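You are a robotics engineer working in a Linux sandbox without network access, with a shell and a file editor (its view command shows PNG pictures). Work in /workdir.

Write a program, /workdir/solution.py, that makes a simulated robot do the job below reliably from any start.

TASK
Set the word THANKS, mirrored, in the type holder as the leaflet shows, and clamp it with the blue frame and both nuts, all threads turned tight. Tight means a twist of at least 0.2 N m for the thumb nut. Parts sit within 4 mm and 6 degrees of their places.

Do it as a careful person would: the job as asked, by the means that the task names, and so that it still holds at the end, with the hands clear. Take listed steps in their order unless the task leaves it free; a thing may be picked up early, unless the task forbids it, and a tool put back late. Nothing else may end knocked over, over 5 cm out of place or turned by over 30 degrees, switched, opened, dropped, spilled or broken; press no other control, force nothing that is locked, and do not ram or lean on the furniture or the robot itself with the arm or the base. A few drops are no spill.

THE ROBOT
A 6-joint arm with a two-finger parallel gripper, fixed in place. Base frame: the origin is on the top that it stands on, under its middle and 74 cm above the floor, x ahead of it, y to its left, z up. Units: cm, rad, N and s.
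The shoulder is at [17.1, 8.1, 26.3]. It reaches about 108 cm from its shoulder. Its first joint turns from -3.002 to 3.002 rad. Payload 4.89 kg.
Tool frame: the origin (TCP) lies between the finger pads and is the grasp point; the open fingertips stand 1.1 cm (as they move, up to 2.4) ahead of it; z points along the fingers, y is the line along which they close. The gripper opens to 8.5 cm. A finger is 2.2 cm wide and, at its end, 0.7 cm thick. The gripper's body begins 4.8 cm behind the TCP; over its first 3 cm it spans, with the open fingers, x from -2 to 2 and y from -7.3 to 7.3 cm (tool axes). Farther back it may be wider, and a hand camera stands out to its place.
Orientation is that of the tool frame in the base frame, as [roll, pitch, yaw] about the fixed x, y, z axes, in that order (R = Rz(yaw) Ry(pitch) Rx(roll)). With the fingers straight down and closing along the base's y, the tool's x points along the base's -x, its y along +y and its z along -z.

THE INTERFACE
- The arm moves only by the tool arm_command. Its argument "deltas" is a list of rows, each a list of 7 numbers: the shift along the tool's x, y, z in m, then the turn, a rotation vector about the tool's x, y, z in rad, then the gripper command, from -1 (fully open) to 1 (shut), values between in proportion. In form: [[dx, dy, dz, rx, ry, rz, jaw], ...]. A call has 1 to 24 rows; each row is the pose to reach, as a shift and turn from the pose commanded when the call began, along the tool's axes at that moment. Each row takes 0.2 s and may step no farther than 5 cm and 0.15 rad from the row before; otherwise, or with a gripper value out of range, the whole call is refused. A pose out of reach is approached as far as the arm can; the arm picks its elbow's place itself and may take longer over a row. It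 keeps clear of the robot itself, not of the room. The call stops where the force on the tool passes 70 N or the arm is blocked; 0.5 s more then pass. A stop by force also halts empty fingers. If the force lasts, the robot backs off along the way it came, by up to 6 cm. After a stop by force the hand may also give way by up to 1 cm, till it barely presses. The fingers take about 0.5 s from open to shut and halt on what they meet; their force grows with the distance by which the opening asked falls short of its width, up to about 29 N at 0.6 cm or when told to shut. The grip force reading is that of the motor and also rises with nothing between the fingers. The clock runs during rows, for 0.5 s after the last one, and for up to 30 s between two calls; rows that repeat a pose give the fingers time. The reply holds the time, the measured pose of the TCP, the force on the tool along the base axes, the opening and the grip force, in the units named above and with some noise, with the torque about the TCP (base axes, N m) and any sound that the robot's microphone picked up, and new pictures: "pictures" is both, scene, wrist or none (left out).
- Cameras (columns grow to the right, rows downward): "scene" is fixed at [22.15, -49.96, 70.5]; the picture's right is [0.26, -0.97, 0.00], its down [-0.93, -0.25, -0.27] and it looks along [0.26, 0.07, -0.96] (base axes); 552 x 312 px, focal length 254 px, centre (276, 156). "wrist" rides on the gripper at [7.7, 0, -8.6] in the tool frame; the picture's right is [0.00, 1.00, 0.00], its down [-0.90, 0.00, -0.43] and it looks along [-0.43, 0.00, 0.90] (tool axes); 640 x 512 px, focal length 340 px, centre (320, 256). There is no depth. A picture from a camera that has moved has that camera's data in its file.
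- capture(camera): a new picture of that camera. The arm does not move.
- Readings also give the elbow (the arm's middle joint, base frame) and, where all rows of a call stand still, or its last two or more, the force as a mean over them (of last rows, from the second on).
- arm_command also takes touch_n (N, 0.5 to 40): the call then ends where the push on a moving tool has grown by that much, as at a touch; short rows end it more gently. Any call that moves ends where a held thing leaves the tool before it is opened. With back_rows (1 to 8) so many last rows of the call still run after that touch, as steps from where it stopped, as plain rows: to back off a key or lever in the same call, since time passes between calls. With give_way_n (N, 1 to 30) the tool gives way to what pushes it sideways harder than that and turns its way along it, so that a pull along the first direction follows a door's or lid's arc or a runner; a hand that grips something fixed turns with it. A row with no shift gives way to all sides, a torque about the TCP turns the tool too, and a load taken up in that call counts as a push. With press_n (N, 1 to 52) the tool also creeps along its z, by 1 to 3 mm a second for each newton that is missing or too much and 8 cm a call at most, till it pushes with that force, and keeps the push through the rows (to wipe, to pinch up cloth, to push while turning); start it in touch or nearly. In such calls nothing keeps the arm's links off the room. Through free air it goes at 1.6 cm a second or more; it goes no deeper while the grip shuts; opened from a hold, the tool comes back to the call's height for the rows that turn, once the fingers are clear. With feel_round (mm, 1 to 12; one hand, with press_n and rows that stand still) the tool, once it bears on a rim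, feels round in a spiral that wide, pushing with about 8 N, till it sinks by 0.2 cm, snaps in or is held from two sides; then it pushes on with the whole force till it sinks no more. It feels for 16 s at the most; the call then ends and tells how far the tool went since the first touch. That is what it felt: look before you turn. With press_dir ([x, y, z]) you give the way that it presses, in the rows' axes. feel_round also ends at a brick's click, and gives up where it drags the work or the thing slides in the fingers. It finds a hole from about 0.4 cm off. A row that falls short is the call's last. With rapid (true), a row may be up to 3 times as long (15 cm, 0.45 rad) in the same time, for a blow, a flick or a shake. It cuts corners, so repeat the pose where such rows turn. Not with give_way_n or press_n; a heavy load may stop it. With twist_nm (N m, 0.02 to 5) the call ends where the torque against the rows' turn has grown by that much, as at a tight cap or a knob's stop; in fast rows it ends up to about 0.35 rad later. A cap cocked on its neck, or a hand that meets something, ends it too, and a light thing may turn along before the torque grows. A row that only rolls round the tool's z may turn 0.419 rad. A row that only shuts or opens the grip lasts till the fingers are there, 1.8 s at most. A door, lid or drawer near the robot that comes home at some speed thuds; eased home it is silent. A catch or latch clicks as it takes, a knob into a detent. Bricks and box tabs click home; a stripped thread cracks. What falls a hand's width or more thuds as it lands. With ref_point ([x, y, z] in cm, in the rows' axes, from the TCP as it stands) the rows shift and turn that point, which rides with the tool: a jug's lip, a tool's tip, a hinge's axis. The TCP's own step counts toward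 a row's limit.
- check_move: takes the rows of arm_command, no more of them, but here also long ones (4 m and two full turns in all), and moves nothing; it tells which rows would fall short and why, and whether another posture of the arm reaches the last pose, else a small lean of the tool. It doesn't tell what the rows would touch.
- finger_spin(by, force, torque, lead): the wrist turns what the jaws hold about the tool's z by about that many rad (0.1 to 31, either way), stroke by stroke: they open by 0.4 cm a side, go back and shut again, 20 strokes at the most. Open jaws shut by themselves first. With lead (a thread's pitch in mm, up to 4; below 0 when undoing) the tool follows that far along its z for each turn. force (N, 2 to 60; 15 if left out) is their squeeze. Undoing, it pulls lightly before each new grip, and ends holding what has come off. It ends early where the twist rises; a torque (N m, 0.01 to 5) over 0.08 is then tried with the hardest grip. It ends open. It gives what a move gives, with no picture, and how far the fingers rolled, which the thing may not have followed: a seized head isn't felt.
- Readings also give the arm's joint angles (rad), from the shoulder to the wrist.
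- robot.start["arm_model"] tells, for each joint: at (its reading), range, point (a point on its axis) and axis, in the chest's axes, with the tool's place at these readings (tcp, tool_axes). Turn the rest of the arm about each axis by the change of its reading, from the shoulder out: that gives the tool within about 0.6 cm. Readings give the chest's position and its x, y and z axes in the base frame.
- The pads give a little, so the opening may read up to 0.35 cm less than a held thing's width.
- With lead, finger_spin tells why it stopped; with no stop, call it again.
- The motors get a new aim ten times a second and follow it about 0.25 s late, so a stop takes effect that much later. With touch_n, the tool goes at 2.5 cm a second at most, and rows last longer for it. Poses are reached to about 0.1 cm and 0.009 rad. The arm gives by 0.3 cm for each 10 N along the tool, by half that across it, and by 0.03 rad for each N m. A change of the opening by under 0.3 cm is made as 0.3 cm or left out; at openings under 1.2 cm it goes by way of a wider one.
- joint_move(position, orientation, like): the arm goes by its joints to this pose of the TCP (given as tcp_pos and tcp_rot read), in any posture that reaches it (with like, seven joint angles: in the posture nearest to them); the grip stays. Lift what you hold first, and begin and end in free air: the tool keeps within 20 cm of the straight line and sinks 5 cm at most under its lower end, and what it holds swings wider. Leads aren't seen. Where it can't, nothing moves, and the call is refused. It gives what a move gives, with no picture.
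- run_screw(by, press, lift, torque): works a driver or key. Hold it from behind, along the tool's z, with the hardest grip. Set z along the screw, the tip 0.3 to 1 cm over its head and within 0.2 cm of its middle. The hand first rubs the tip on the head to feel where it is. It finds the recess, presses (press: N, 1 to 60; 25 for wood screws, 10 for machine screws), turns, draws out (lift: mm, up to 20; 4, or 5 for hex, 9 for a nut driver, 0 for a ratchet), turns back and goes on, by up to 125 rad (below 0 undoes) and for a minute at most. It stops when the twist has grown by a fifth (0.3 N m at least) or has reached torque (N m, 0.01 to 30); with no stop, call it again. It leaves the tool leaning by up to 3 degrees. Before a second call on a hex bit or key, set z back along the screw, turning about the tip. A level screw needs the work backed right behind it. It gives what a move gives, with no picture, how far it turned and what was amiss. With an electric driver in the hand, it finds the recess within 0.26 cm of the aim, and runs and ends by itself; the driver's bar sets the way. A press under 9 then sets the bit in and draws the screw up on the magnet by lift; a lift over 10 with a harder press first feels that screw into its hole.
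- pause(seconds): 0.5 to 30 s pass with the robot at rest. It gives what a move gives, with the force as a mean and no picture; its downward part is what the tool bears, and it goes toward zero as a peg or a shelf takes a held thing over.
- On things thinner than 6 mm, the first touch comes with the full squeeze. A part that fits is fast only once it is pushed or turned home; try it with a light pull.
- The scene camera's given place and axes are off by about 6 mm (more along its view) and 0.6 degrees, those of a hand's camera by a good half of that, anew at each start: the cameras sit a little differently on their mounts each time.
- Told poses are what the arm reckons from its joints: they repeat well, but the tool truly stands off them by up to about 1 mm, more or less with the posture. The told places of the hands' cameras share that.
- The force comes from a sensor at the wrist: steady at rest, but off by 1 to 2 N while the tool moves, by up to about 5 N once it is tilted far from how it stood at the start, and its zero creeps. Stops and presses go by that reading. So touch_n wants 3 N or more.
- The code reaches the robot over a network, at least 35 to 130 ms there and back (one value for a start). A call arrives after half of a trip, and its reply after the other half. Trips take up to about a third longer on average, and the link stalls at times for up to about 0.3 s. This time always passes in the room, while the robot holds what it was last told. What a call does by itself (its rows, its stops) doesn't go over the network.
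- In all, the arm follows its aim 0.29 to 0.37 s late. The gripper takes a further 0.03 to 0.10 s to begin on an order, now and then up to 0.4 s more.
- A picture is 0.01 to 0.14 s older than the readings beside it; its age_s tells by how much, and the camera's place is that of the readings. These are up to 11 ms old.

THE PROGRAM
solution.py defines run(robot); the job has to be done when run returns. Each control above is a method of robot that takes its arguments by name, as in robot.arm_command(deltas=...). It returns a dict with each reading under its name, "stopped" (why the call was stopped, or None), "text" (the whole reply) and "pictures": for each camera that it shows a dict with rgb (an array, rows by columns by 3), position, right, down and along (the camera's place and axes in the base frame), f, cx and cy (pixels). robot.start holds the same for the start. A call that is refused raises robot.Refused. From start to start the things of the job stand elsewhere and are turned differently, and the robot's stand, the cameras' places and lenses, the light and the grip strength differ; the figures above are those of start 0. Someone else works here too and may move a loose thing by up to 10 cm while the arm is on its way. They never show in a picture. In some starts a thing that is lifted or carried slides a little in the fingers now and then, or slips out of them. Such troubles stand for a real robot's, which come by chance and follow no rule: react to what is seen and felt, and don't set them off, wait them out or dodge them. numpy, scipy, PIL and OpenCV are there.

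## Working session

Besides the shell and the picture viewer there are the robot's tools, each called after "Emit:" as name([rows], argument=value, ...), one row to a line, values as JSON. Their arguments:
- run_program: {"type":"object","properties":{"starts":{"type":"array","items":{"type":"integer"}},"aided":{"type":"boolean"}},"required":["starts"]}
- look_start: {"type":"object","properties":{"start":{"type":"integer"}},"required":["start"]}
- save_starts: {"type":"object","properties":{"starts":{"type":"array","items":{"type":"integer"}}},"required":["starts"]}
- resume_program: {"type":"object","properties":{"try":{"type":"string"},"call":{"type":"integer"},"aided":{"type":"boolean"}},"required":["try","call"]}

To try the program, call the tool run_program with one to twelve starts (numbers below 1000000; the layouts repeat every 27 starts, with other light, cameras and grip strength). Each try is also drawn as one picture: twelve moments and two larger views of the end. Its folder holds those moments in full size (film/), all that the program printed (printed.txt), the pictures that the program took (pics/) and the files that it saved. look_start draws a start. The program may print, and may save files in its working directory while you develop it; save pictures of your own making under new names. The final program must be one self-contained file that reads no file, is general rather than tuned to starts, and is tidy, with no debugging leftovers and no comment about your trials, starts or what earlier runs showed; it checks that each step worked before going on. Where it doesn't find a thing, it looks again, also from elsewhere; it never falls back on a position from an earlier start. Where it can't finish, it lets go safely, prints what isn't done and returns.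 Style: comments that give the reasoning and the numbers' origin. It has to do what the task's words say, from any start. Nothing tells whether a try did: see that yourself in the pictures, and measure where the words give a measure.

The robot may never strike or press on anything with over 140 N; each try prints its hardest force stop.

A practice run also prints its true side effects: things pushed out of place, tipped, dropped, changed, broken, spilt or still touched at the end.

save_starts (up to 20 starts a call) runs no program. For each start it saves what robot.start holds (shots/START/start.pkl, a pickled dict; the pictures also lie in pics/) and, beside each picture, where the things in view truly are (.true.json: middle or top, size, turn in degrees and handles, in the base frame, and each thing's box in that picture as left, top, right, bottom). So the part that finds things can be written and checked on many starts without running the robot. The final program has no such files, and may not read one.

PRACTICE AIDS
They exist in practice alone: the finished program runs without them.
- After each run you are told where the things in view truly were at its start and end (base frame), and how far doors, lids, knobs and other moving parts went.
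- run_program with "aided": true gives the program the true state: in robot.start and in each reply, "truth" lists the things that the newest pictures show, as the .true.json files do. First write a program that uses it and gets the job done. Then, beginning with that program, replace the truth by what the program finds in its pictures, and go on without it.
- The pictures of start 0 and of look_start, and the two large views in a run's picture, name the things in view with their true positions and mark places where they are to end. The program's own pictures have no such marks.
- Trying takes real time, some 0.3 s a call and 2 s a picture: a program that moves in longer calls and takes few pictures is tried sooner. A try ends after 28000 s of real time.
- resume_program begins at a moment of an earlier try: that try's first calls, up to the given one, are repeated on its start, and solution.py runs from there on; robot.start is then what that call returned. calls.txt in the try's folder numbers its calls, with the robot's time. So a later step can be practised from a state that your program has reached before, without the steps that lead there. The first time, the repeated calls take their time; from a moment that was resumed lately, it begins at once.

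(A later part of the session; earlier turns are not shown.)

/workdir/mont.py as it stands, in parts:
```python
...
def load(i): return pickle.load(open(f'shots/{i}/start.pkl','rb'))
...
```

View /workdir/tmp/m1.png

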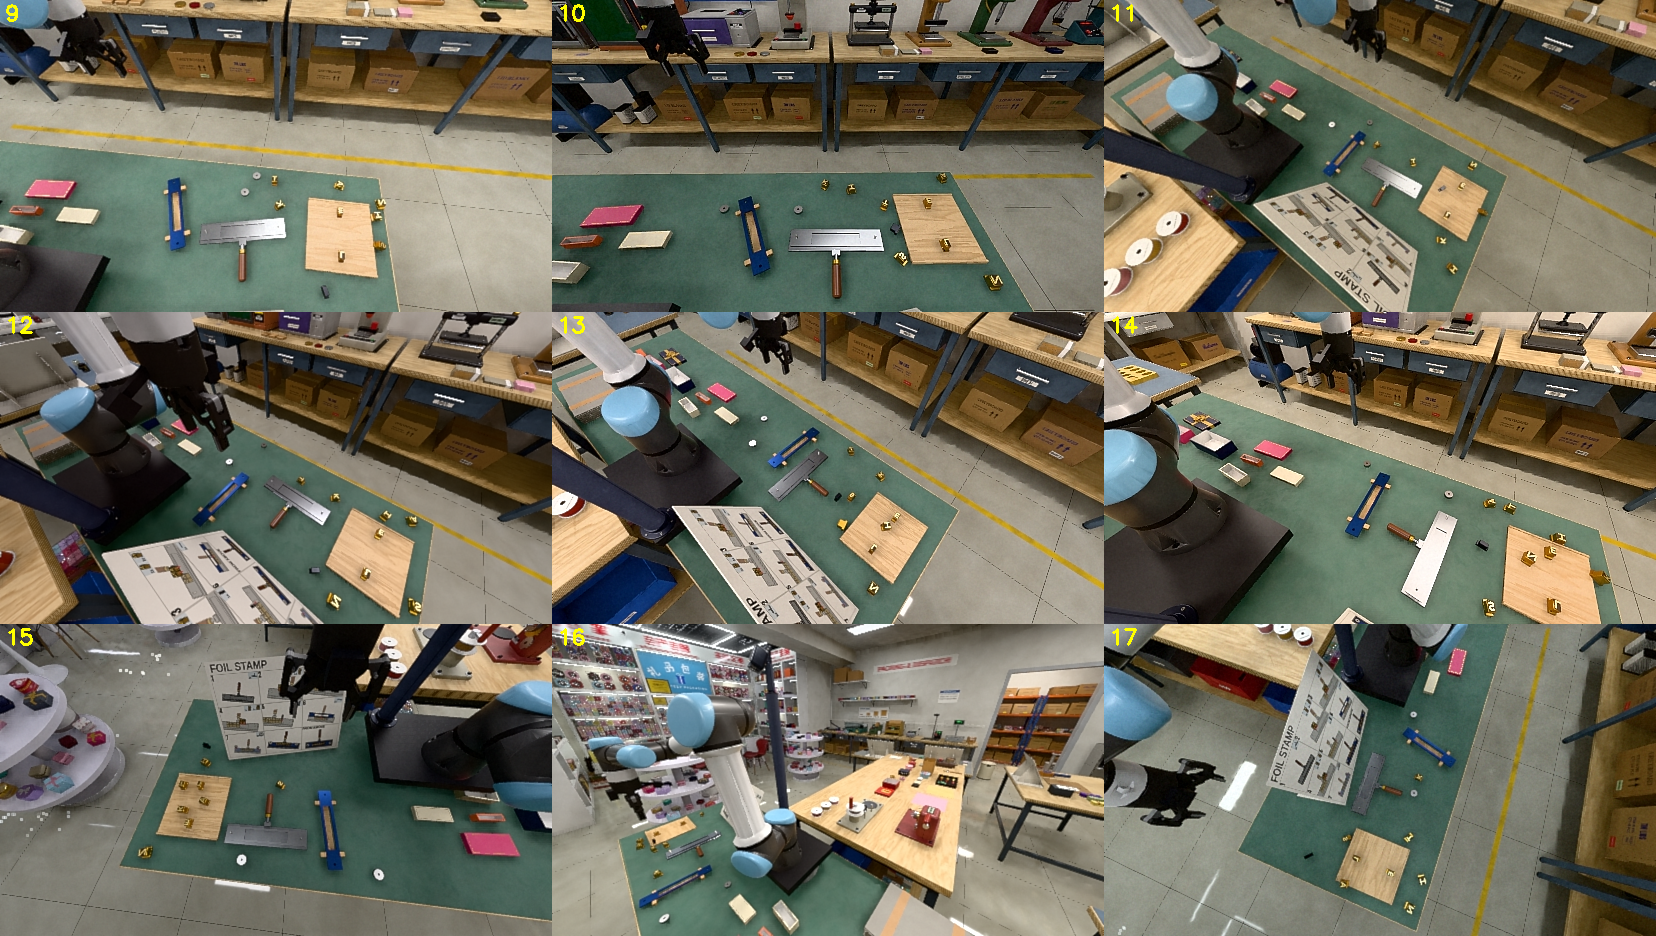

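View /workdir/tmp/m2.png

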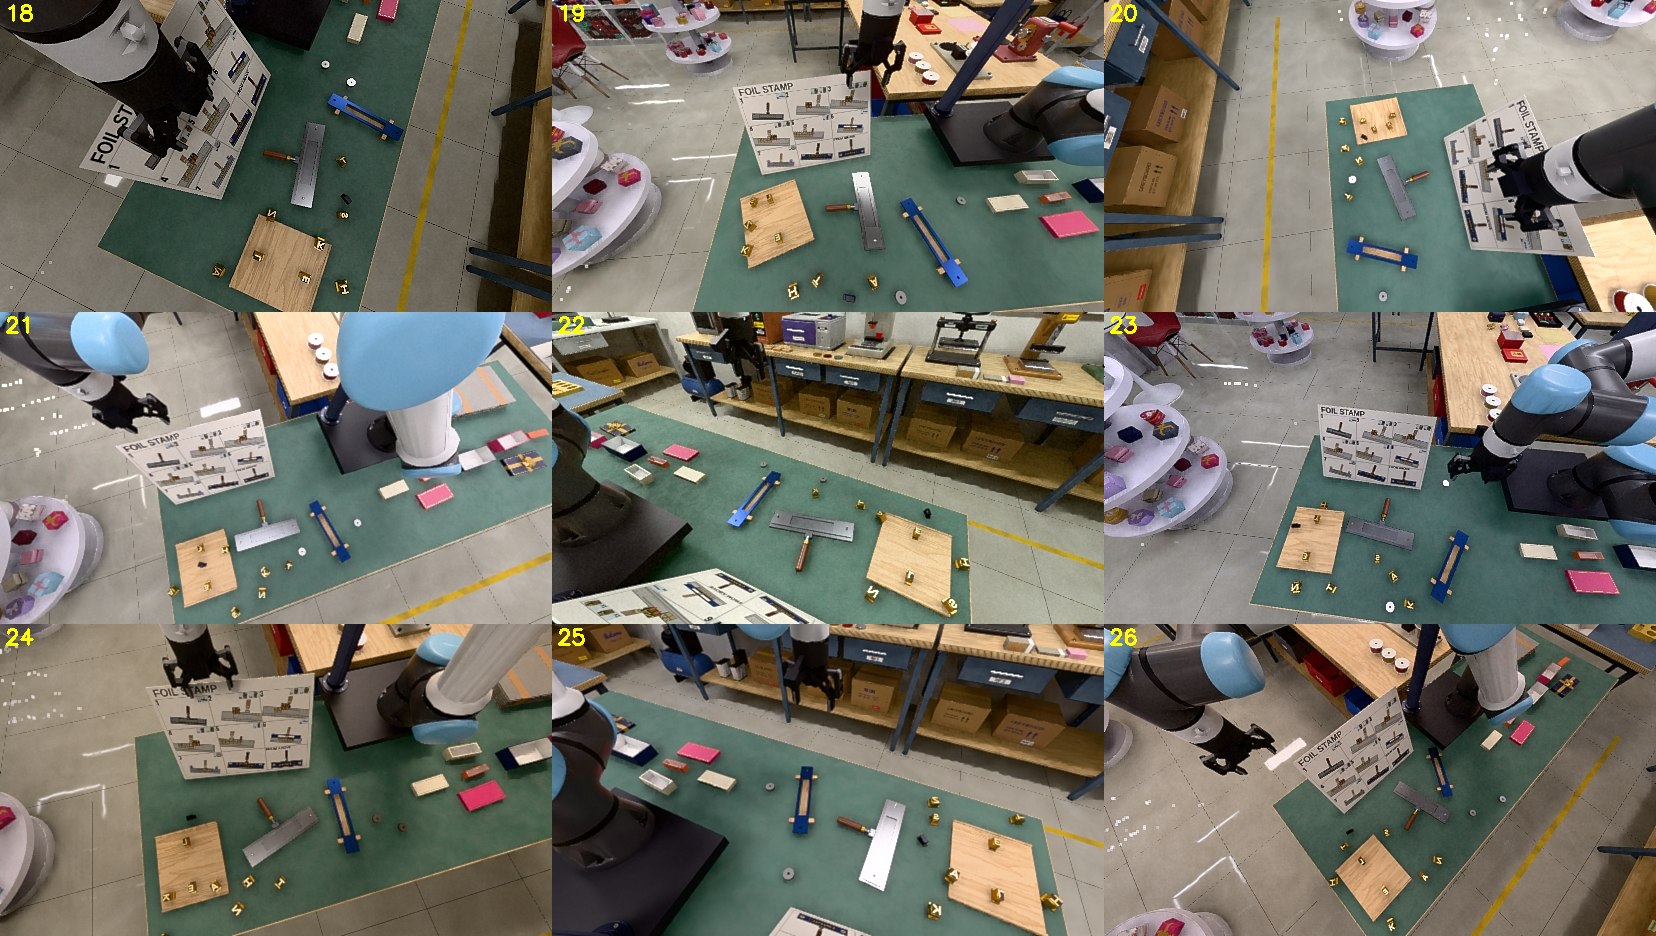

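```bash
cd /workdir; python3 - <<'E'
import json
seen=set()
for i in range(40):
    for c in ('scene','wrist'):
        for t in json.load(open(f'shots/{i}/pics/000_{c}.true.json'))['things']:
            key=(t['name'],tuple(t['size']))
            if key not in seen or (t['tilt'] and t['name']!='leaflet' and i<27 and c=='scene'):
                seen.add(key); print(i,t)
E
```

```text
0 {'name': 'type holder', 'centre': [26.6, -53.4, 1.6], 'size': [25.0, 16.5, 3.2], 'yaw': 2.0, 'tilt': 0, 'foot_top_z': [0.0, 3.2], 'box': [260, 169, 329, 268]}
0 {'name': 'brass letter s', 'centre': [36.6, -87.8, 2.1], 'size': [1.6, 3.0, 2.5], 'yaw': 123.0, 'tilt': 0, 'foot_top_z': [0.8, 3.3], 'box': [419, 203, 433, 216]}
0 {'name': 'brass letter k', 'centre': [45.0, -65.2, 1.3], 'size': [1.9, 3.0, 2.5], 'yaw': 54.0, 'tilt': 0, 'foot_top_z': [0.0, 2.5], 'box': [341, 153, 354, 165]}
0 {'name': 'brass letter n', 'centre': [30.7, -72.2, 2.1], 'size': [2.2, 3.0, 2.5], 'yaw': -7.0, 'tilt': 0, 'foot_top_z': [0.8, 3.3], 'box': [357, 209, 371, 221]}
0 {'name': 'brass letter a', 'centre': [46.2, -89.1, 1.3], 'size': [2.0, 3.0, 2.5], 'yaw': 59.0, 'tilt': 0, 'foot_top_z': [0.0, 2.5], 'box': [425, 171, 441, 183]}
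0 {'name': 'brass letter h', 'centre': [22.5, -67.4, 1.3], 'size': [2.1, 3.0, 2.5], 'yaw': -72.0, 'tilt': 0, 'foot_top_z': [0.0, 2.5], 'box': [334, 235, 345, 248]}
0 {'name': 'brass letter t', 'centre': [25.1, -76.3, 2.1], 'size': [1.8, 3.0, 2.5], 'yaw': 27.0, 'tilt': 0, 'foot_top_z': [0.8, 3.3], 'box': [369, 236, 383, 246]}
0 {'name': 'steel spacer', 'centre': [15.1, -66.8, 1.1], 'size': [1.2, 3.0, 2.1], 'yaw': -110.0, 'tilt': 0, 'foot_top_z': [0.0, 2.1], 'box': [326, 264, 336, 277]}
0 {'name': 'clamp frame', 'centre': [29.3, -36.4, 1.5], 'size': [23.6, 4.0, 0.5], 'yaw': 170.0, 'tilt': 0, 'foot_top_z': [1.2, 1.7], 'box': [205, 145, 259, 229]}
0 {'name': 'thumb nut', 'centre': [38.1, -25.2, 0.7], 'size': [2.6, 2.6, 1.3], 'yaw': -1.0, 'tilt': 0, 'foot_top_z': [0.0, 1.3], 'box': [201, 141, 210, 150]}
0 {'name': 'frame rest', 'centre': [29.3, -36.4, 0.6], 'size': [16.8, 7.0, 1.2], 'yaw': 170.0, 'tilt': 0, 'foot_top_z': [0.0, 1.2], 'box': [207, 153, 258, 219]}
1 {'name': 'nesting box lid', 'centre': [26.5, -6.0, 0.7], 'size': [11.1, 4.4, 1.4], 'yaw': 92.0, 'tilt': 0, 'foot_top_z': [0.0, 1.4], 'box': [142, 193, 181, 210]}
2 {'name': 'leaflet', 'centre': [-0.2, -58.0, 13.3], 'size': [42.0, 19.3, 26.5], 'yaw': 91.0, 'tilt': 0, 'foot_top_z': [0.0, 26.5], 'box': [166, 0, 379, 125]}
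3 {'name': 'brass letter l', 'centre': [19.1, -80.5, 2.1], 'size': [1.4, 3.0, 2.5], 'yaw': 90.0, 'tilt': 0, 'foot_top_z': [0.8, 3.3], 'box': [205, 158, 214, 168]}
4 {'name': 'brass letter e', 'centre': [37.5, -77.6, 2.1], 'size': [1.5, 3.0, 2.5], 'yaw': 89.0, 'tilt': 0, 'foot_top_z': [0.8, 3.3], 'box': [396, 214, 413, 223]}
4 {'name': 'type board', 'centre': [31.1, -77.6, 0.6], 'size': [19.0, 21.0, 1.2], 'yaw': 89.0, 'tilt': 0, 'foot_top_z': [0.0, 1.2], 'box': [332, 180, 427, 266]}
5 {'name': 'brass letter k', 'centre': [28.9, -95.9, 1.0], 'size': [1.9, 3.0, 2.5], 'yaw': -76.0, 'tilt': 90, 'foot_top_z': [0.0, 1.9], 'box': [218, 283, 229, 296]}
8 {'name': 'nesting box lid', 'centre': [39.0, 8.5, 0.7], 'size': [13.5, 6.0, 1.4], 'yaw': 94.0, 'tilt': 0, 'foot_top_z': [0.0, 1.4], 'box': [154, 254, 199, 309]}
8 {'name': 'nesting box', 'centre': [31.0, 10.5, 1.2], 'size': [8.0, 2.0, 2.3], 'yaw': 95.0, 'tilt': 0, 'foot_top_z': [0.0, 2.3], 'box': [196, 250, 218, 277]}
9 {'name': 'brass letter s', 'centre': [28.2, -91.5, 1.6], 'size': [1.6, 3.0, 2.5], 'yaw': -18.0, 'tilt': 20, 'foot_top_z': [0.0, 3.3], 'box': [373, 241, 386, 251]}
10 {'name': 'steel spacer', 'centre': [34.4, -69.0, 0.6], 'size': [1.2, 3.0, 2.1], 'yaw': -134.0, 'tilt': 90, 'foot_top_z': [0.0, 1.2], 'box': [338, 223, 349, 235]}
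11 {'name': 'brass letter s', 'centre': [32.1, -91.0, 1.7], 'size': [1.6, 3.0, 2.5], 'yaw': 176.0, 'tilt': 25, 'foot_top_z': [0.0, 3.5], 'box': [373, 208, 384, 217]}
13 {'name': 'brass letter a', 'centre': [26.9, -53.4, 1.0], 'size': [2.0, 3.0, 2.5], 'yaw': -75.0, 'tilt': 90, 'foot_top_z': [0.0, 2.0], 'box': [285, 207, 296, 219]}
14 {'name': 'brass letter k', 'centre': [40.8, -91.1, 1.7], 'size': [1.9, 3.0, 2.5], 'yaw': 158.0, 'tilt': 20, 'foot_top_z': [-0.1, 3.5], 'box': [485, 258, 507, 274]}
18 {'name': 'brass letter n', 'centre': [22.5, -69.4, 1.7], 'size': [2.2, 3.0, 2.5], 'yaw': 6.0, 'tilt': 22, 'foot_top_z': [0.0, 3.5], 'box': [266, 209, 277, 222]}
22 {'name': 'brass letter a', 'centre': [43.3, -64.8, 1.7], 'size': [2.0, 3.0, 2.5], 'yaw': 157.0, 'tilt': 19, 'foot_top_z': [-0.1, 3.5], 'box': [323, 199, 335, 211]}
37 {'name': 'ribbon reel', 'centre': [-22.0, -10.0, 12.4], 'size': [6.8, 6.8, 2.8], 'yaw': -133.0, 'tilt': 0, 'foot_top_z': [11.0, 13.8], 'box': [407, 55, 422, 70]}
```

```bash
cd /workdir; cat > base0.py <<'E'
import numpy as np, cv2, pickle
from scipy.spatial.transform import Rotation as Rot
from PIL import Image
def Rof(r): return Rot.from_euler('xyz', r).as_matrix()
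def down(yaw):
    "tool x at base angle yaw"
    c,s=np.cos(yaw),np.sin(yaw)
    return np.array([[c,s,0],[s,-c,0],[0,0,-1.]])
CAM_P=np.array([7.7,0,-8.6]); CAM_T=np.arctan2(0.4307,0.9025)
def Ry(a): return Rot.from_rotvec([0,a,0]).as_matrix()
def campose(cpos, yaw, tilt):
    "camera at cpos; looks along down tilted by tilt toward -toolx"
    R=down(yaw)@Ry(CAM_T-tilt)
    return np.array(cpos)-R@CAM_P, R
class Arm:
    def __init__(s,robot):
        s.r=robot; s.last=robot.start; s.jaw=-1; s.n=0
    @property
    def p(s): return np.array(s.last['tcp_pos'])
    @property
    def R(s): return Rof(s.last['tcp_rot'])
    def go(s,p,R=None,jaw=None,step=4.5,rstep=0.14,**kw):
        if jaw is not None: s.jaw=jaw
        if R is None: R=s.R
        while True:
            d=s.R.T@(np.array(p,float)-s.p); w=Rot.from_matrix(s.R.T@R).as_rotvec()
            n=int(max(1,np.ceil(np.linalg.norm(d)/step),np.ceil(np.linalg.norm(w)/rstep)))
            rows=[[*(d*k/n/100),*(w*k/n),s.jaw] for k in range(1,min(n,24)+1)]
            s.last=s.r.arm_command(deltas=[[float(x) for x in r] for r in rows],**kw)
            if n<=24 or s.last['stopped']: break
        if s.last['stopped']: print('STOP',s.last['stopped'])
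        return s.last
    def snap(s,name,cam='wrist'):
        r=s.r.capture(camera=cam)
        pic=r['pictures'][cam]
        pickle.dump(r,open(f'{name}.pkl','wb'))
        return pic
E
cat base0.py > solution.py; cat >> solution.py <<'E'
def run(robot):
    a=Arm(robot)
    import os; print(os.getcwd())
    a.go([38,-50,30],down(np.pi/2))
    print(a.last['text'])
    a.go([38,-56,30],down(0.0))
    print(a.last['text'])
    p,R=campose([32,-58,28],0.0,np.radians(65))
    a.go(p,R); print(a.last['text']); a.snap('l0')
    for i,(y,z) in enumerate([(-70,24),(-58,24),(-46,24),(-46,15),(-58,15),(-70,15)]):
        p,R=campose([22+(24-z)*0.35,y,z+3],0.0,np.radians(68))
        a.go(p,R); print(a.last['tcp_pos'],a.last['joint angles']); a.snap(f'l{i+1}')
E
```

```text
(no output)
```

Emit:
run_program(starts=[0])

```text
start 0: the program ran to its end; ended at 18 s after 16 calls; force stops 0; side effects: none; picture: runs/004_start0/film.png
truly, at the start (base frame, cm): type holder middle [26.6, -53.4, 1.6], turned 2.0 degrees; brass letter s middle [36.6, -87.8, 2.1], turned 123.0 degrees; brass letter k middle [45.0, -65.2, 1.3], turned 54.0 degrees; brass letter n middle [30.7, -72.2, 2.1], turned -7.0 degrees; brass letter a middle [46.2, -89.1, 1.3], turned 59.0 degrees; brass letter h middle [22.5, -67.4, 1.3], turned -72.0 degrees; brass letter t middle [25.1, -76.3, 2.1], turned 27.0 degrees; steel spacer middle [15.1, -66.8, 1.1], turned -110.0 degrees; clamp frame middle [29.3, -36.4, 1.5], turned 170.0 degrees; thumb nut middle [38.1, -25.2, 0.7], turned -1.0 degrees; thumb nut middle [47.0, -45.9, 0.7], turned 129.0 degrees; frame rest middle [29.3, -36.4, 0.6], turned 170.0 degrees
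truly, at the end (base frame, cm): type holder middle [26.6, -53.4, 1.6], turned 2.0 degrees; brass letter k middle [45.0, -65.2, 1.3], turned 54.0 degrees; steel spacer middle [15.1, -66.8, 1.1], turned -110.0 degrees; clamp frame middle [29.3, -36.4, 1.5], turned 170.0 degrees; thumb nut middle [38.1, -25.2, 0.7], turned -1.0 degrees; thumb nut middle [47.0, -45.9, 0.7], turned 129.0 degrees; leaflet middle [0.0, -57.9, 13.3], turned 96.0 degrees; type board middle [30.5, -80.5, 0.6], turned 90.0 degrees; frame rest middle [29.3, -36.4, 0.6], turned 170.0 degrees
/workdir/runs/004_start0
t: 3.2
tcp_pos: [38.02, -50.01, 30.01]
tcp_rot: [3.14, -0.003, 1.569]
force: [0.6, 0.0, 0.7]
moment: [0.01, 0.1, -0.01]
opening: 8.51
gripper_force: 0.0
joint angles: [-1.23, 0.26, 0.0, 1.653, 1.911, 1.567, 0.342]
elbow: [10.31, -10.11, 67.41]
joints allow a turn about the tool's z of: [2.618, -3.316]
chest position: [-0.01, -0.01, 26.29]
chest axes: [[1.0, 0.0, 0.0], [0.0, 1.0, 0.0], [0.0, 0.0, 1.0]]
t: 6.4
tcp_pos: [37.99, -56.01, 29.99]
tcp_rot: [-3.142, -0.002, 0.0]
force: [-0.4, -0.4, 0.4]
moment: [0.05, -0.03, -0.01]
opening: 8.51
gripper_force: 0.1
joint angles: [-1.262, 0.377, 0.0, 1.494, 1.873, 1.569, 1.88]
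elbow: [11.4, -14.7, 65.81]
joints allow a turn about the tool's z of: [1.047, -4.887]
chest position: [-0.01, -0.01, 26.29]
chest axes: [[1.0, 0.0, 0.0], [0.0, 1.0, 0.0], [0.0, 0.0, 1.0]]
t: 8.2
tcp_pos: [20.64, -57.99, 26.38]
tcp_rot: [3.14, 0.686, -0.003]
force: [0.0, -0.2, -0.1]
moment: [0.13, 0.04, 0.0]
opening: 8.51
gripper_force: 0.0
joint angles: [-1.3, 0.461, 0.0, 1.564, 1.808, 2.227, 1.918]
elbow: [11.69, -18.01, 64.39]
joints allow a turn about the tool's z of: [1.047, -4.887]
chest position: [-0.01, -0.01, 26.29]
chest axes: [[1.0, 0.0, 0.0], [0.0, 1.0, 0.0], [0.0, 0.0, 1.0]]
[10.55, -70.11, 25.85] [-1.464, 0.656, 0.0, 1.318, 1.876, 2.313, 1.716]
[10.45, -58.0, 25.89] [-1.445, 0.403, 0.0, 1.721, 2.018, 2.307, 1.73]
[10.55, -45.96, 25.88] [-1.412, 0.166, 0.0, 2.035, 2.059, 2.3, 1.784]
[13.59, -46.04, 16.85] [-1.353, 0.351, 0.0, 2.073, 2.225, 2.292, 1.868]
[13.65, -57.95, 16.82] [-1.395, 0.553, 0.0, 1.747, 2.135, 2.297, 1.815]
[13.71, -70.03, 16.84] [-1.422, 0.771, 0.0, 1.354, 1.988, 2.3, 1.773]
```

```bash
cd /workdir; ls -R runs/004_start0 | head -60; cat runs/004_start0/calls.txt; python3 - <<'E'
from PIL import Image
import glob
fs=sorted(glob.glob('runs/004_start0/pics/*wrist.png'))
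print(fs)
Image.open(fs[-7]).resize((1600,1280),Image.LANCZOS).save('tmp/a.png')
E
```

```text
runs/004_start0:
calls.txt
film
film.png
l0.pkl
l1.pkl
l2.pkl
l3.pkl
l4.pkl
l5.pkl
l6.pkl
pics
printed.txt
solution.py

runs/004_start0/film:
00_0s.png
01_0s.png
02_6s.png
03_6s.png
04_6s.png
05_12s.png
06_12s.png
07_18s.png
08_18s.png
09_18s.png
10_18s.png
11_18s.png

runs/004_start0/pics:
000_scene.json
000_scene.png
000_wrist.json
000_wrist.png
005_wrist.json
005_wrist.png
007_wrist.json
007_wrist.png
010_wrist.json
010_wrist.png
012_wrist.json
012_wrist.png
014_wrist.json
014_wrist.png
016_wrist.json
016_wrist.png
019_wrist.json
019_wrist.png
1 3.2 s arm_command
2 6.4 s arm_command
3 8.2 s arm_command
4 8.3 s capture
5 10.0 s arm_command
6 10.1 s capture
7 11.5 s arm_command
8 11.7 s capture
9 13.1 s arm_command
10 13.2 s capture
11 14.7 s arm_command
12 14.8 s capture
13 16.2 s arm_command
14 16.4 s capture
15 17.8 s arm_command
16 17.9 s capture
['runs/004_start0/pics/000_wrist.png', 'runs/004_start0/pics/005_wrist.png', 'runs/004_start0/pics/007_wrist.png', 'runs/004_start0/pics/010_wrist.png', 'runs/004_start0/pics/012_wrist.png', 'runs/004_start0/pics/014_wrist.png', 'runs/004_start0/pics/016_wrist.png', 'runs/004_start0/pics/019_wrist.png']
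```

View /workdir/tmp/a.png

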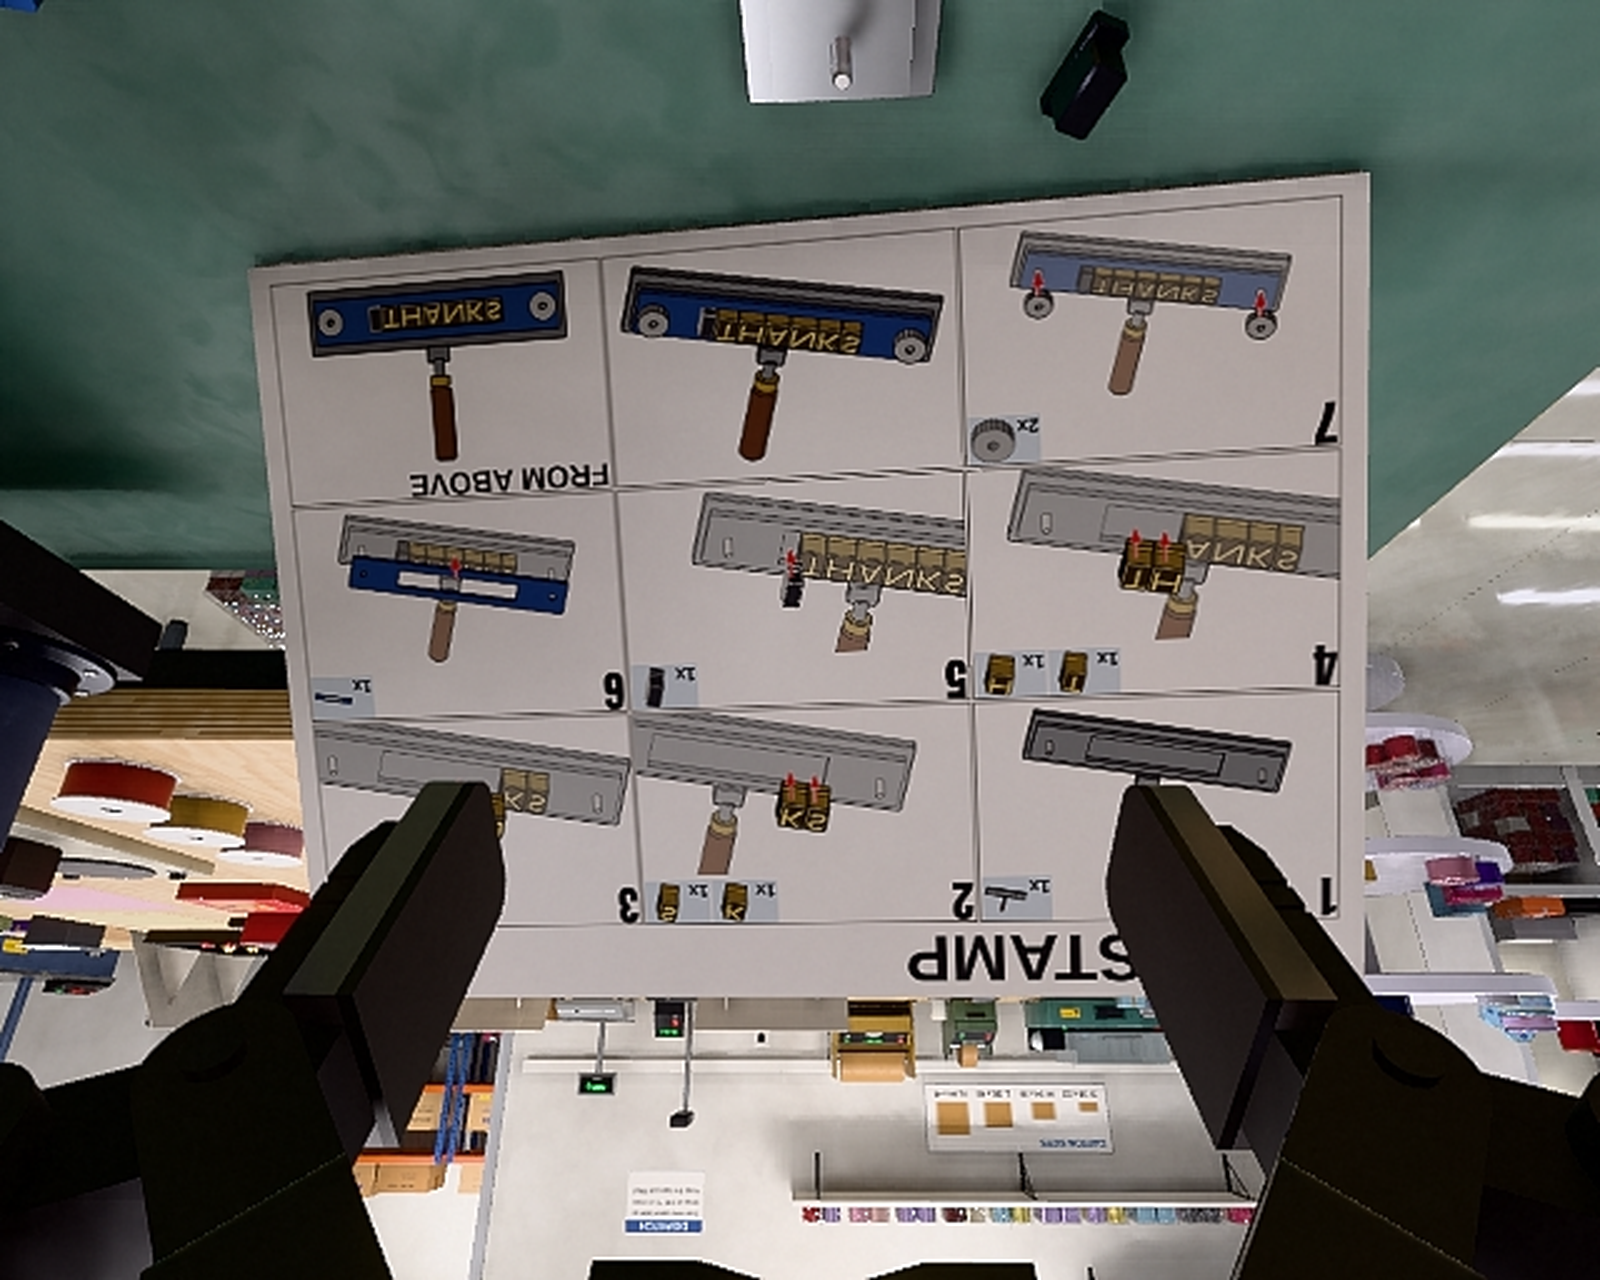

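```bash
cd /workdir; python3 - <<'E'
from PIL import Image
import glob
fs=sorted(glob.glob('runs/004_start0/pics/*wrist.png'))[2:]
Image.open(fs[3]).rotate(180).crop((0,150,640,512)).resize((1600,905),Image.LANCZOS).save('tmp/a.png')
Image.open(fs[5]).rotate(180).crop((0,0,640,512)).resize((1500,1200),Image.LANCZOS).save('tmp/b.png')
E
```

```text
(no output)
```

View /workdir/tmp/a.png

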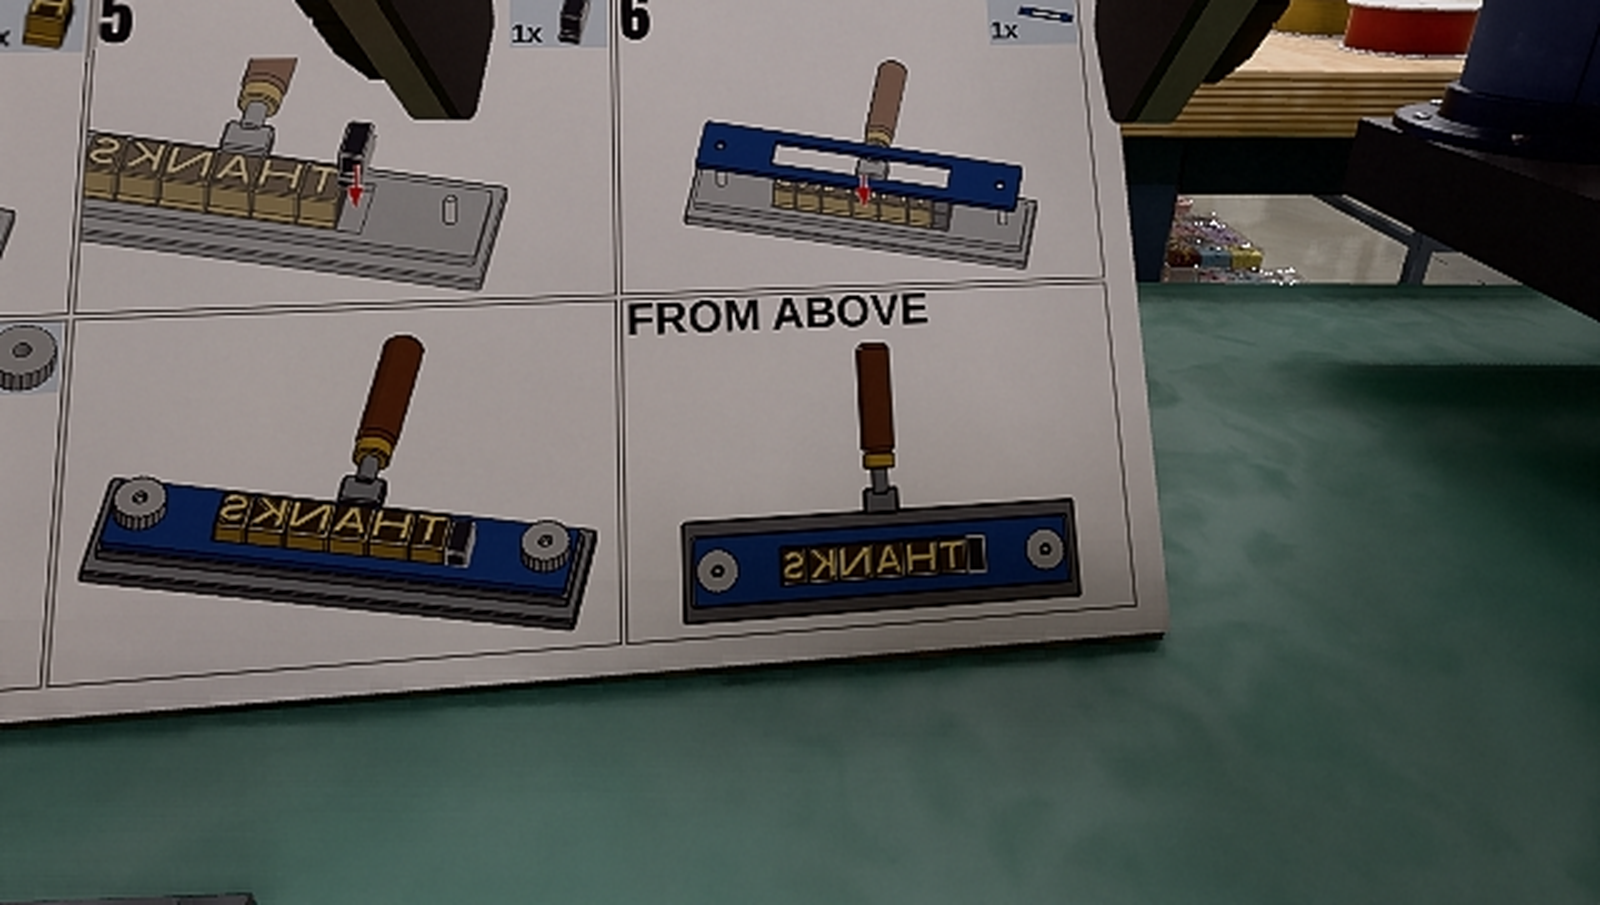

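View /workdir/tmp/b.png

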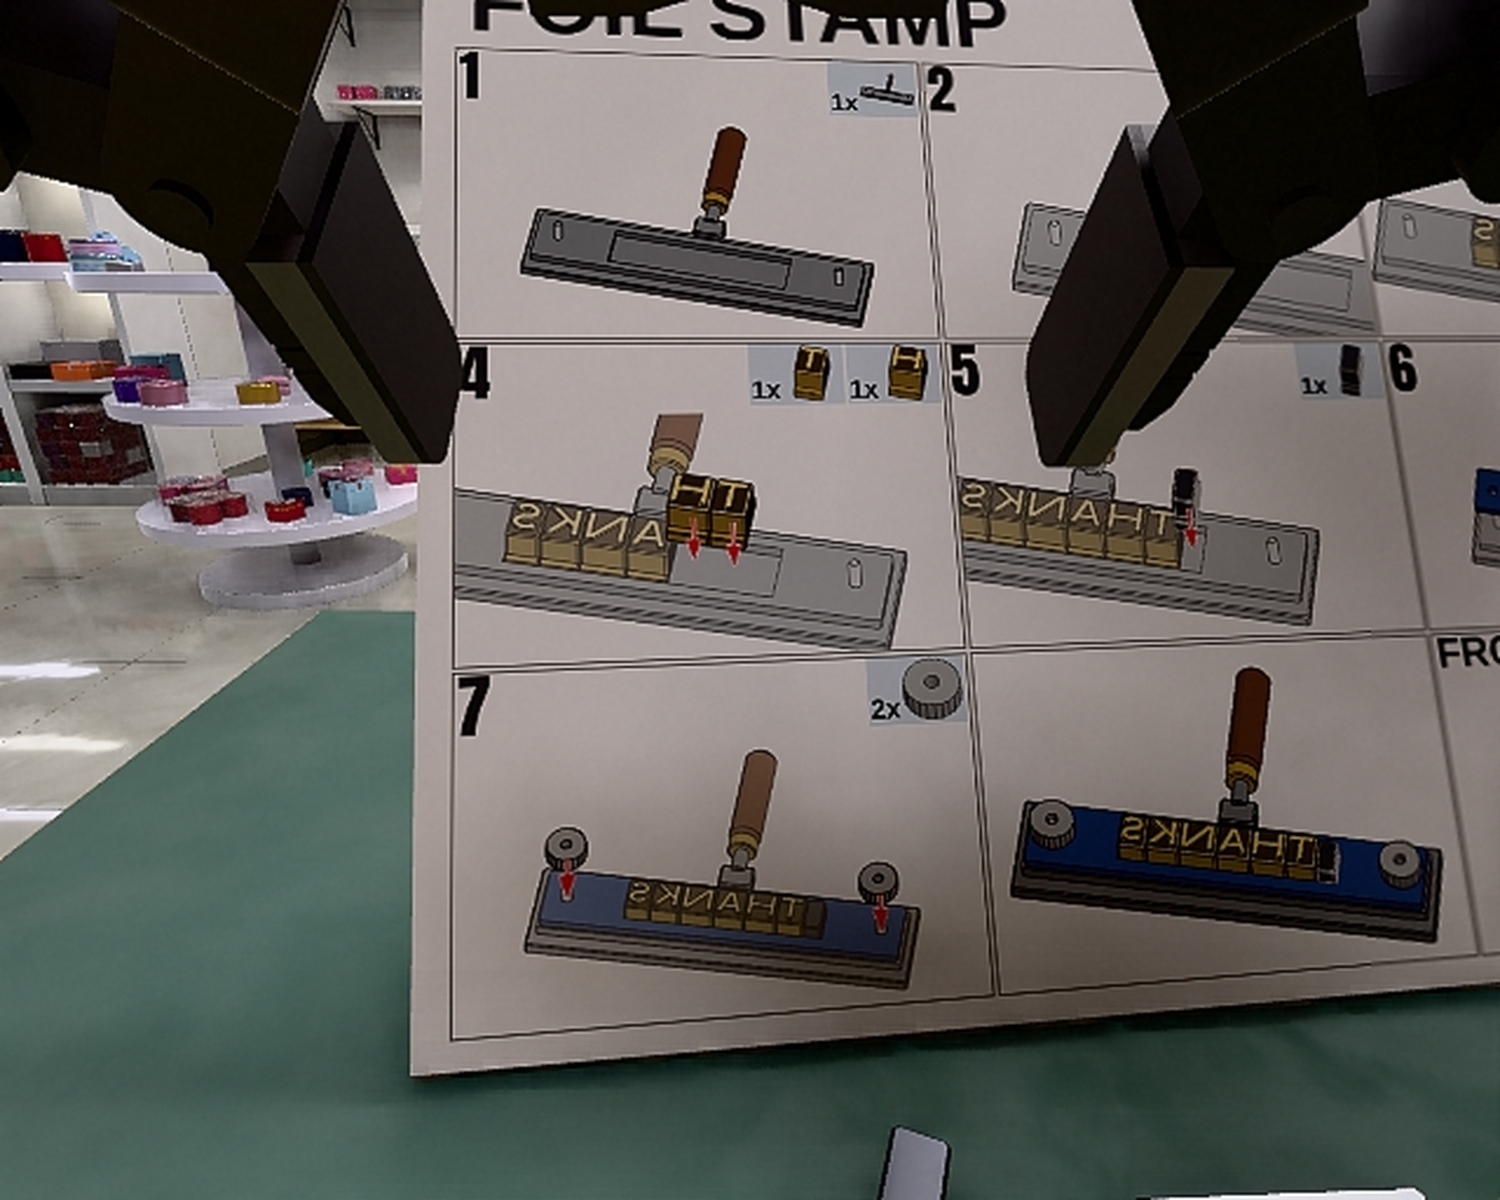

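```bash
cd /workdir; cat base0.py > solution.py; cat >> solution.py <<'E'
def look(a,name,tgt,dist,yaw,tilt,**kw):
    R=down(yaw)@Ry(CAM_T-tilt)
    along=R@np.array([-np.sin(CAM_T),0,np.cos(CAM_T)])
    c=np.array(tgt)-along*dist
    p=c-R@CAM_P
    a.go([a.p[0],a.p[1],max(a.p[2],12)]); a.go([p[0],p[1],max(p[2],12)],R)
    a.go(p,R); print(name,a.last['tcp_pos'],a.last['joint angles']); a.snap(name)
def run(robot):
    a=Arm(robot)
    print(robot.start['truth'] if 'truth' in robot.start else '')
    pi=np.pi
    look(a,'h0',[26.6,-58.4,1],24,pi/2,0.0)
    look(a,'h1',[26.6,-58.4,1],22,pi/2,0.6)
    look(a,'h2',[35.6,-58.4,1],17,pi/2,0.6)
    look(a,'h3',[35.6,-58.4,1],17,pi/2,0.0)
    look(a,'f0',[29.3,-36.4,1],24,pi/2-0.17,0.0)
    look(a,'f1',[29.3,-36.4,1],22,pi/2-0.17,0.6)
    look(a,'n0',[47,-45.9,1],16,pi,0.0)
    look(a,'n1',[47,-45.9,1],16,pi,0.7)
    look(a,'k0',[45,-65.2,1.5],17,np.radians(144),0.0)
    look(a,'k1',[45,-65.2,1.5],17,np.radians(144),0.7)
    look(a,'k2',[45,-65.2,1.5],17,np.radians(54),0.7)
    look(a,'s0',[15.1,-66.8,1.5],17,np.radians(160),0.0)
    look(a,'s1',[15.1,-66.8,1.5],17,np.radians(160),0.4)
    look(a,'s2',[15.1,-66.8,1.5],17,np.radians(70),0.7)
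    look(a,'b0',[30,-80,1.5],35,np.radians(90),0.0)
E
```

```text
(no output)
```

Emit:
run_program(starts=[0], aided=true)

```text
start 0: the program ran to its end; ended at 70 s after 60 calls; force stops 0; side effects: none; picture: runs/005_start0/film.png
truly, at the start (base frame, cm): type holder middle [26.6, -53.4, 1.6], turned 2.0 degrees; brass letter s middle [36.6, -87.8, 2.1], turned 123.0 degrees; brass letter k middle [45.0, -65.2, 1.3], turned 54.0 degrees; brass letter n middle [30.7, -72.2, 2.1], turned -7.0 degrees; brass letter a middle [46.2, -89.1, 1.3], turned 59.0 degrees; brass letter h middle [22.5, -67.4, 1.3], turned -72.0 degrees; brass letter t middle [25.1, -76.3, 2.1], turned 27.0 degrees; steel spacer middle [15.1, -66.8, 1.1], turned -110.0 degrees; clamp frame middle [29.3, -36.4, 1.5], turned 170.0 degrees; thumb nut middle [38.1, -25.2, 0.7], turned -1.0 degrees; thumb nut middle [47.0, -45.9, 0.7], turned 129.0 degrees; frame rest middle [29.3, -36.4, 0.6], turned 170.0 degrees
truly, at the end (base frame, cm): type holder middle [26.6, -53.4, 1.6], turned 2.0 degrees; brass letter s middle [36.6, -87.8, 2.1], turned 123.0 degrees; brass letter k middle [45.0, -65.2, 1.3], turned 54.0 degrees; brass letter n middle [30.7, -72.2, 2.1], turned -7.0 degrees; brass letter a middle [46.2, -89.1, 1.3], turned 59.0 degrees; brass letter h middle [22.5, -67.4, 1.3], turned -72.0 degrees; brass letter t middle [25.1, -76.3, 2.1], turned 27.0 degrees; steel spacer middle [15.1, -66.8, 1.1], turned -110.0 degrees; clamp frame middle [29.3, -36.4, 1.5], turned 170.0 degrees; thumb nut middle [47.0, -45.9, 0.7], turned 129.0 degrees; brass letter l middle [24.1, -80.5, 2.1], turned 90.0 degrees; type board middle [30.5, -80.5,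 0.6], turned 90.0 degrees; brass letter e middle [36.9, -80.5, 2.1], turned 90.0 degrees; leaflet middle [0.0, -57.9, 13.3], turned 96.0 degrees
[1.6, 3.0, 2.5], 'yaw': 123.0, 'tilt': 0, 'foot_top_z': [0.8, 3.3]}, {'name': 'brass letter k', 'centre': [45.0, -65.2, 1.3], 'size': [1.9, 3.0, 2.5], 'yaw': 54.0, 'tilt': 0, 'foot_top_z': [0.0, 2.5]}, {'name': 'brass letter n', 'centre': [30.7, -72.2, 2.1], 'size': [2.2, 3.0, 2.5], 'yaw': -7.0, 'tilt': 0, 'foot_top_z': [0.8, 3.3]}, {'name': 'brass letter a', 'centre': [46.2, -89.1, 1.3], 'size': [2.0, 3.0, 2.5], 'yaw': 59.0, 'tilt': 0, 'foot_top_z': [0.0, 2.5]}, {'name': 'brass letter h', 'centre': [22.5, -67.4, 1.3], 'size': [2.1, 3.0, 2.5], 'yaw': -72.0, 'tilt': 0, 'foot_top_z': [0.0, 2.5]}, {'name': 'brass letter t', 'centre': [25.1, -76.3, 2.1], 'size': [1.8, 3.0, 2.5], 'yaw': 27.0, 'tilt': 0, 'foot_top_z': [0.8, 3.3]}, {'name': 'steel spacer', 'centre': [15.1, -66.8, 1.1], 'size': [1.2, 3.0, 2.1], 'yaw': -110.0, 'tilt': 0, 'foot_top_z': [0.0, 2.1]}, {'name': 'clamp frame', 'centre': [29.3, -36.4, 1.5], 'size': [23.6, 4.0, 0.5], 'yaw': 170.0, 'tilt': 0, 'foot_top_z': [1.2, 1.7]}, {'name': 'thumb nut', 'centre': [38.1, -25.2, 0.7], 'size': [2.6, 2.6, 1.3], 'yaw': -1.0, 'tilt': 0, 'foot_top_z': [0.0, 1.3]}, {'name': 'thumb nut', 'centre': [47.0, -45.9, 0.7], 'size': [2.6, 2.6, 1.3], 'yaw': 129.0, 'tilt': 0, 'foot_top_z': [0.0, 1.3]}, {'name': 'frame rest', 'centre': [29.3, -36.4, 0.6], 'size': [16.8, 7.0, 1.2], 'yaw': 170.0, 'tilt': 0, 'foot_top_z': [0.0, 1.2]}]
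h0 [26.63, -61.65, 13.91] [-1.473, 0.761, 0.0, 1.26, 1.581, 1.527, 0.087]
h1 [26.58, -54.84, 11.86] [-1.433, 0.454, 0.0, 1.997, 2.604, 1.593, 0.138]
h2 [35.6, -57.72, 7.77] [-1.29, 0.637, 0.0, 1.819, 2.606, 1.607, 0.281]
h3 [35.61, -61.64, 6.86] [-1.353, 0.915, 0.0, 1.173, 1.648, 1.478, 0.199]
f0 [28.77, -39.65, 13.96] [-1.422, 0.346, 0.0, 1.963, 1.883, 1.436, 0.284]
f1 [29.95, -32.92, 11.91] [-1.232, 0.145, 0.0, 2.471, 2.752, 1.644, 0.499]
n0 [50.24, -45.93, 5.94] [-0.888, 0.805, 0.0, 1.461, 1.967, 1.911, -0.838]
n1 [46.28, -45.92, 6.86] [-1.168, 0.588, 0.0, 1.953, 2.642, 1.339, -1.157]
k0 [47.58, -67.13, 7.43] [-1.122, 1.227, 0.0, 0.538, 1.367, 1.78, -0.454]
k1 [43.89, -64.4, 8.05] [-1.269, 0.777, 0.0, 1.56, 2.545, 1.419, -0.627]
k2 [45.73, -64.16, 8.18] [-1.121, 0.838, 0.0, 1.405, 2.363, 1.799, 1.065]
s0 [18.16, -67.88, 7.45] [-1.452, 0.852, 0.0, 1.344, 1.983, 1.969, -1.058]
s1 [15.75, -67.04, 8.23] [-1.613, 0.707, 0.0, 1.592, 2.286, 1.607, -1.271]
s2 [15.55, -65.47, 8.04] [-1.6, 0.651, 0.0, 1.833, 2.724, 1.651, 0.311]
b0 [27.0, -79.49, 22.56] [-1.484, 1.239, 0.0, 0.113, 1.059, 1.546, 0.161]
```

```bash
cd /workdir; cat > vw.py <<'E'
import pickle, numpy as np, cv2
from PIL import Image
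def pic(run,name): return pickle.load(open(f'runs/{run}/{name}.pkl','rb'))['pictures']['wrist']
def crop(p,box,s):
    x0,y0,x1,y1=box
    return cv2.resize(p['rgb'][y0:y1,x0:x1],None,fx=s,fy=s,interpolation=cv2.INTER_CUBIC)
def grid(ims,n,name='tmp/a.png'):
    h=max(i.shape[0] for i in ims); w=max(i.shape[1] for i in ims)
    ims=[np.pad(i if i.ndim==3 else np.dstack([i]*3),((0,h-i.shape[0]),(0,w-i.shape[1]),(0,0))) for i in ims]
    while len(ims)%n: ims.append(np.zeros_like(ims[0]))
    Image.fromarray(np.vstack([np.hstack(ims[i:i+n]) for i in range(0,len(ims),n)]).astype(np.uint8)).save(name)
E
python3 - <<'E'
from vw import *
r='005_start0'
grid([crop(pic(r,n),(100,130,540,380),1.8) for n in ['h0','h1','h2','h3','f0','f1']],2)
grid([crop(pic(r,n),(265,200,375,310),3.6) for n in ['n0','n1','k0','k1','k2','s0','s1','s2']],4,'tmp/b.png')
E
```

```text
(no output)
```

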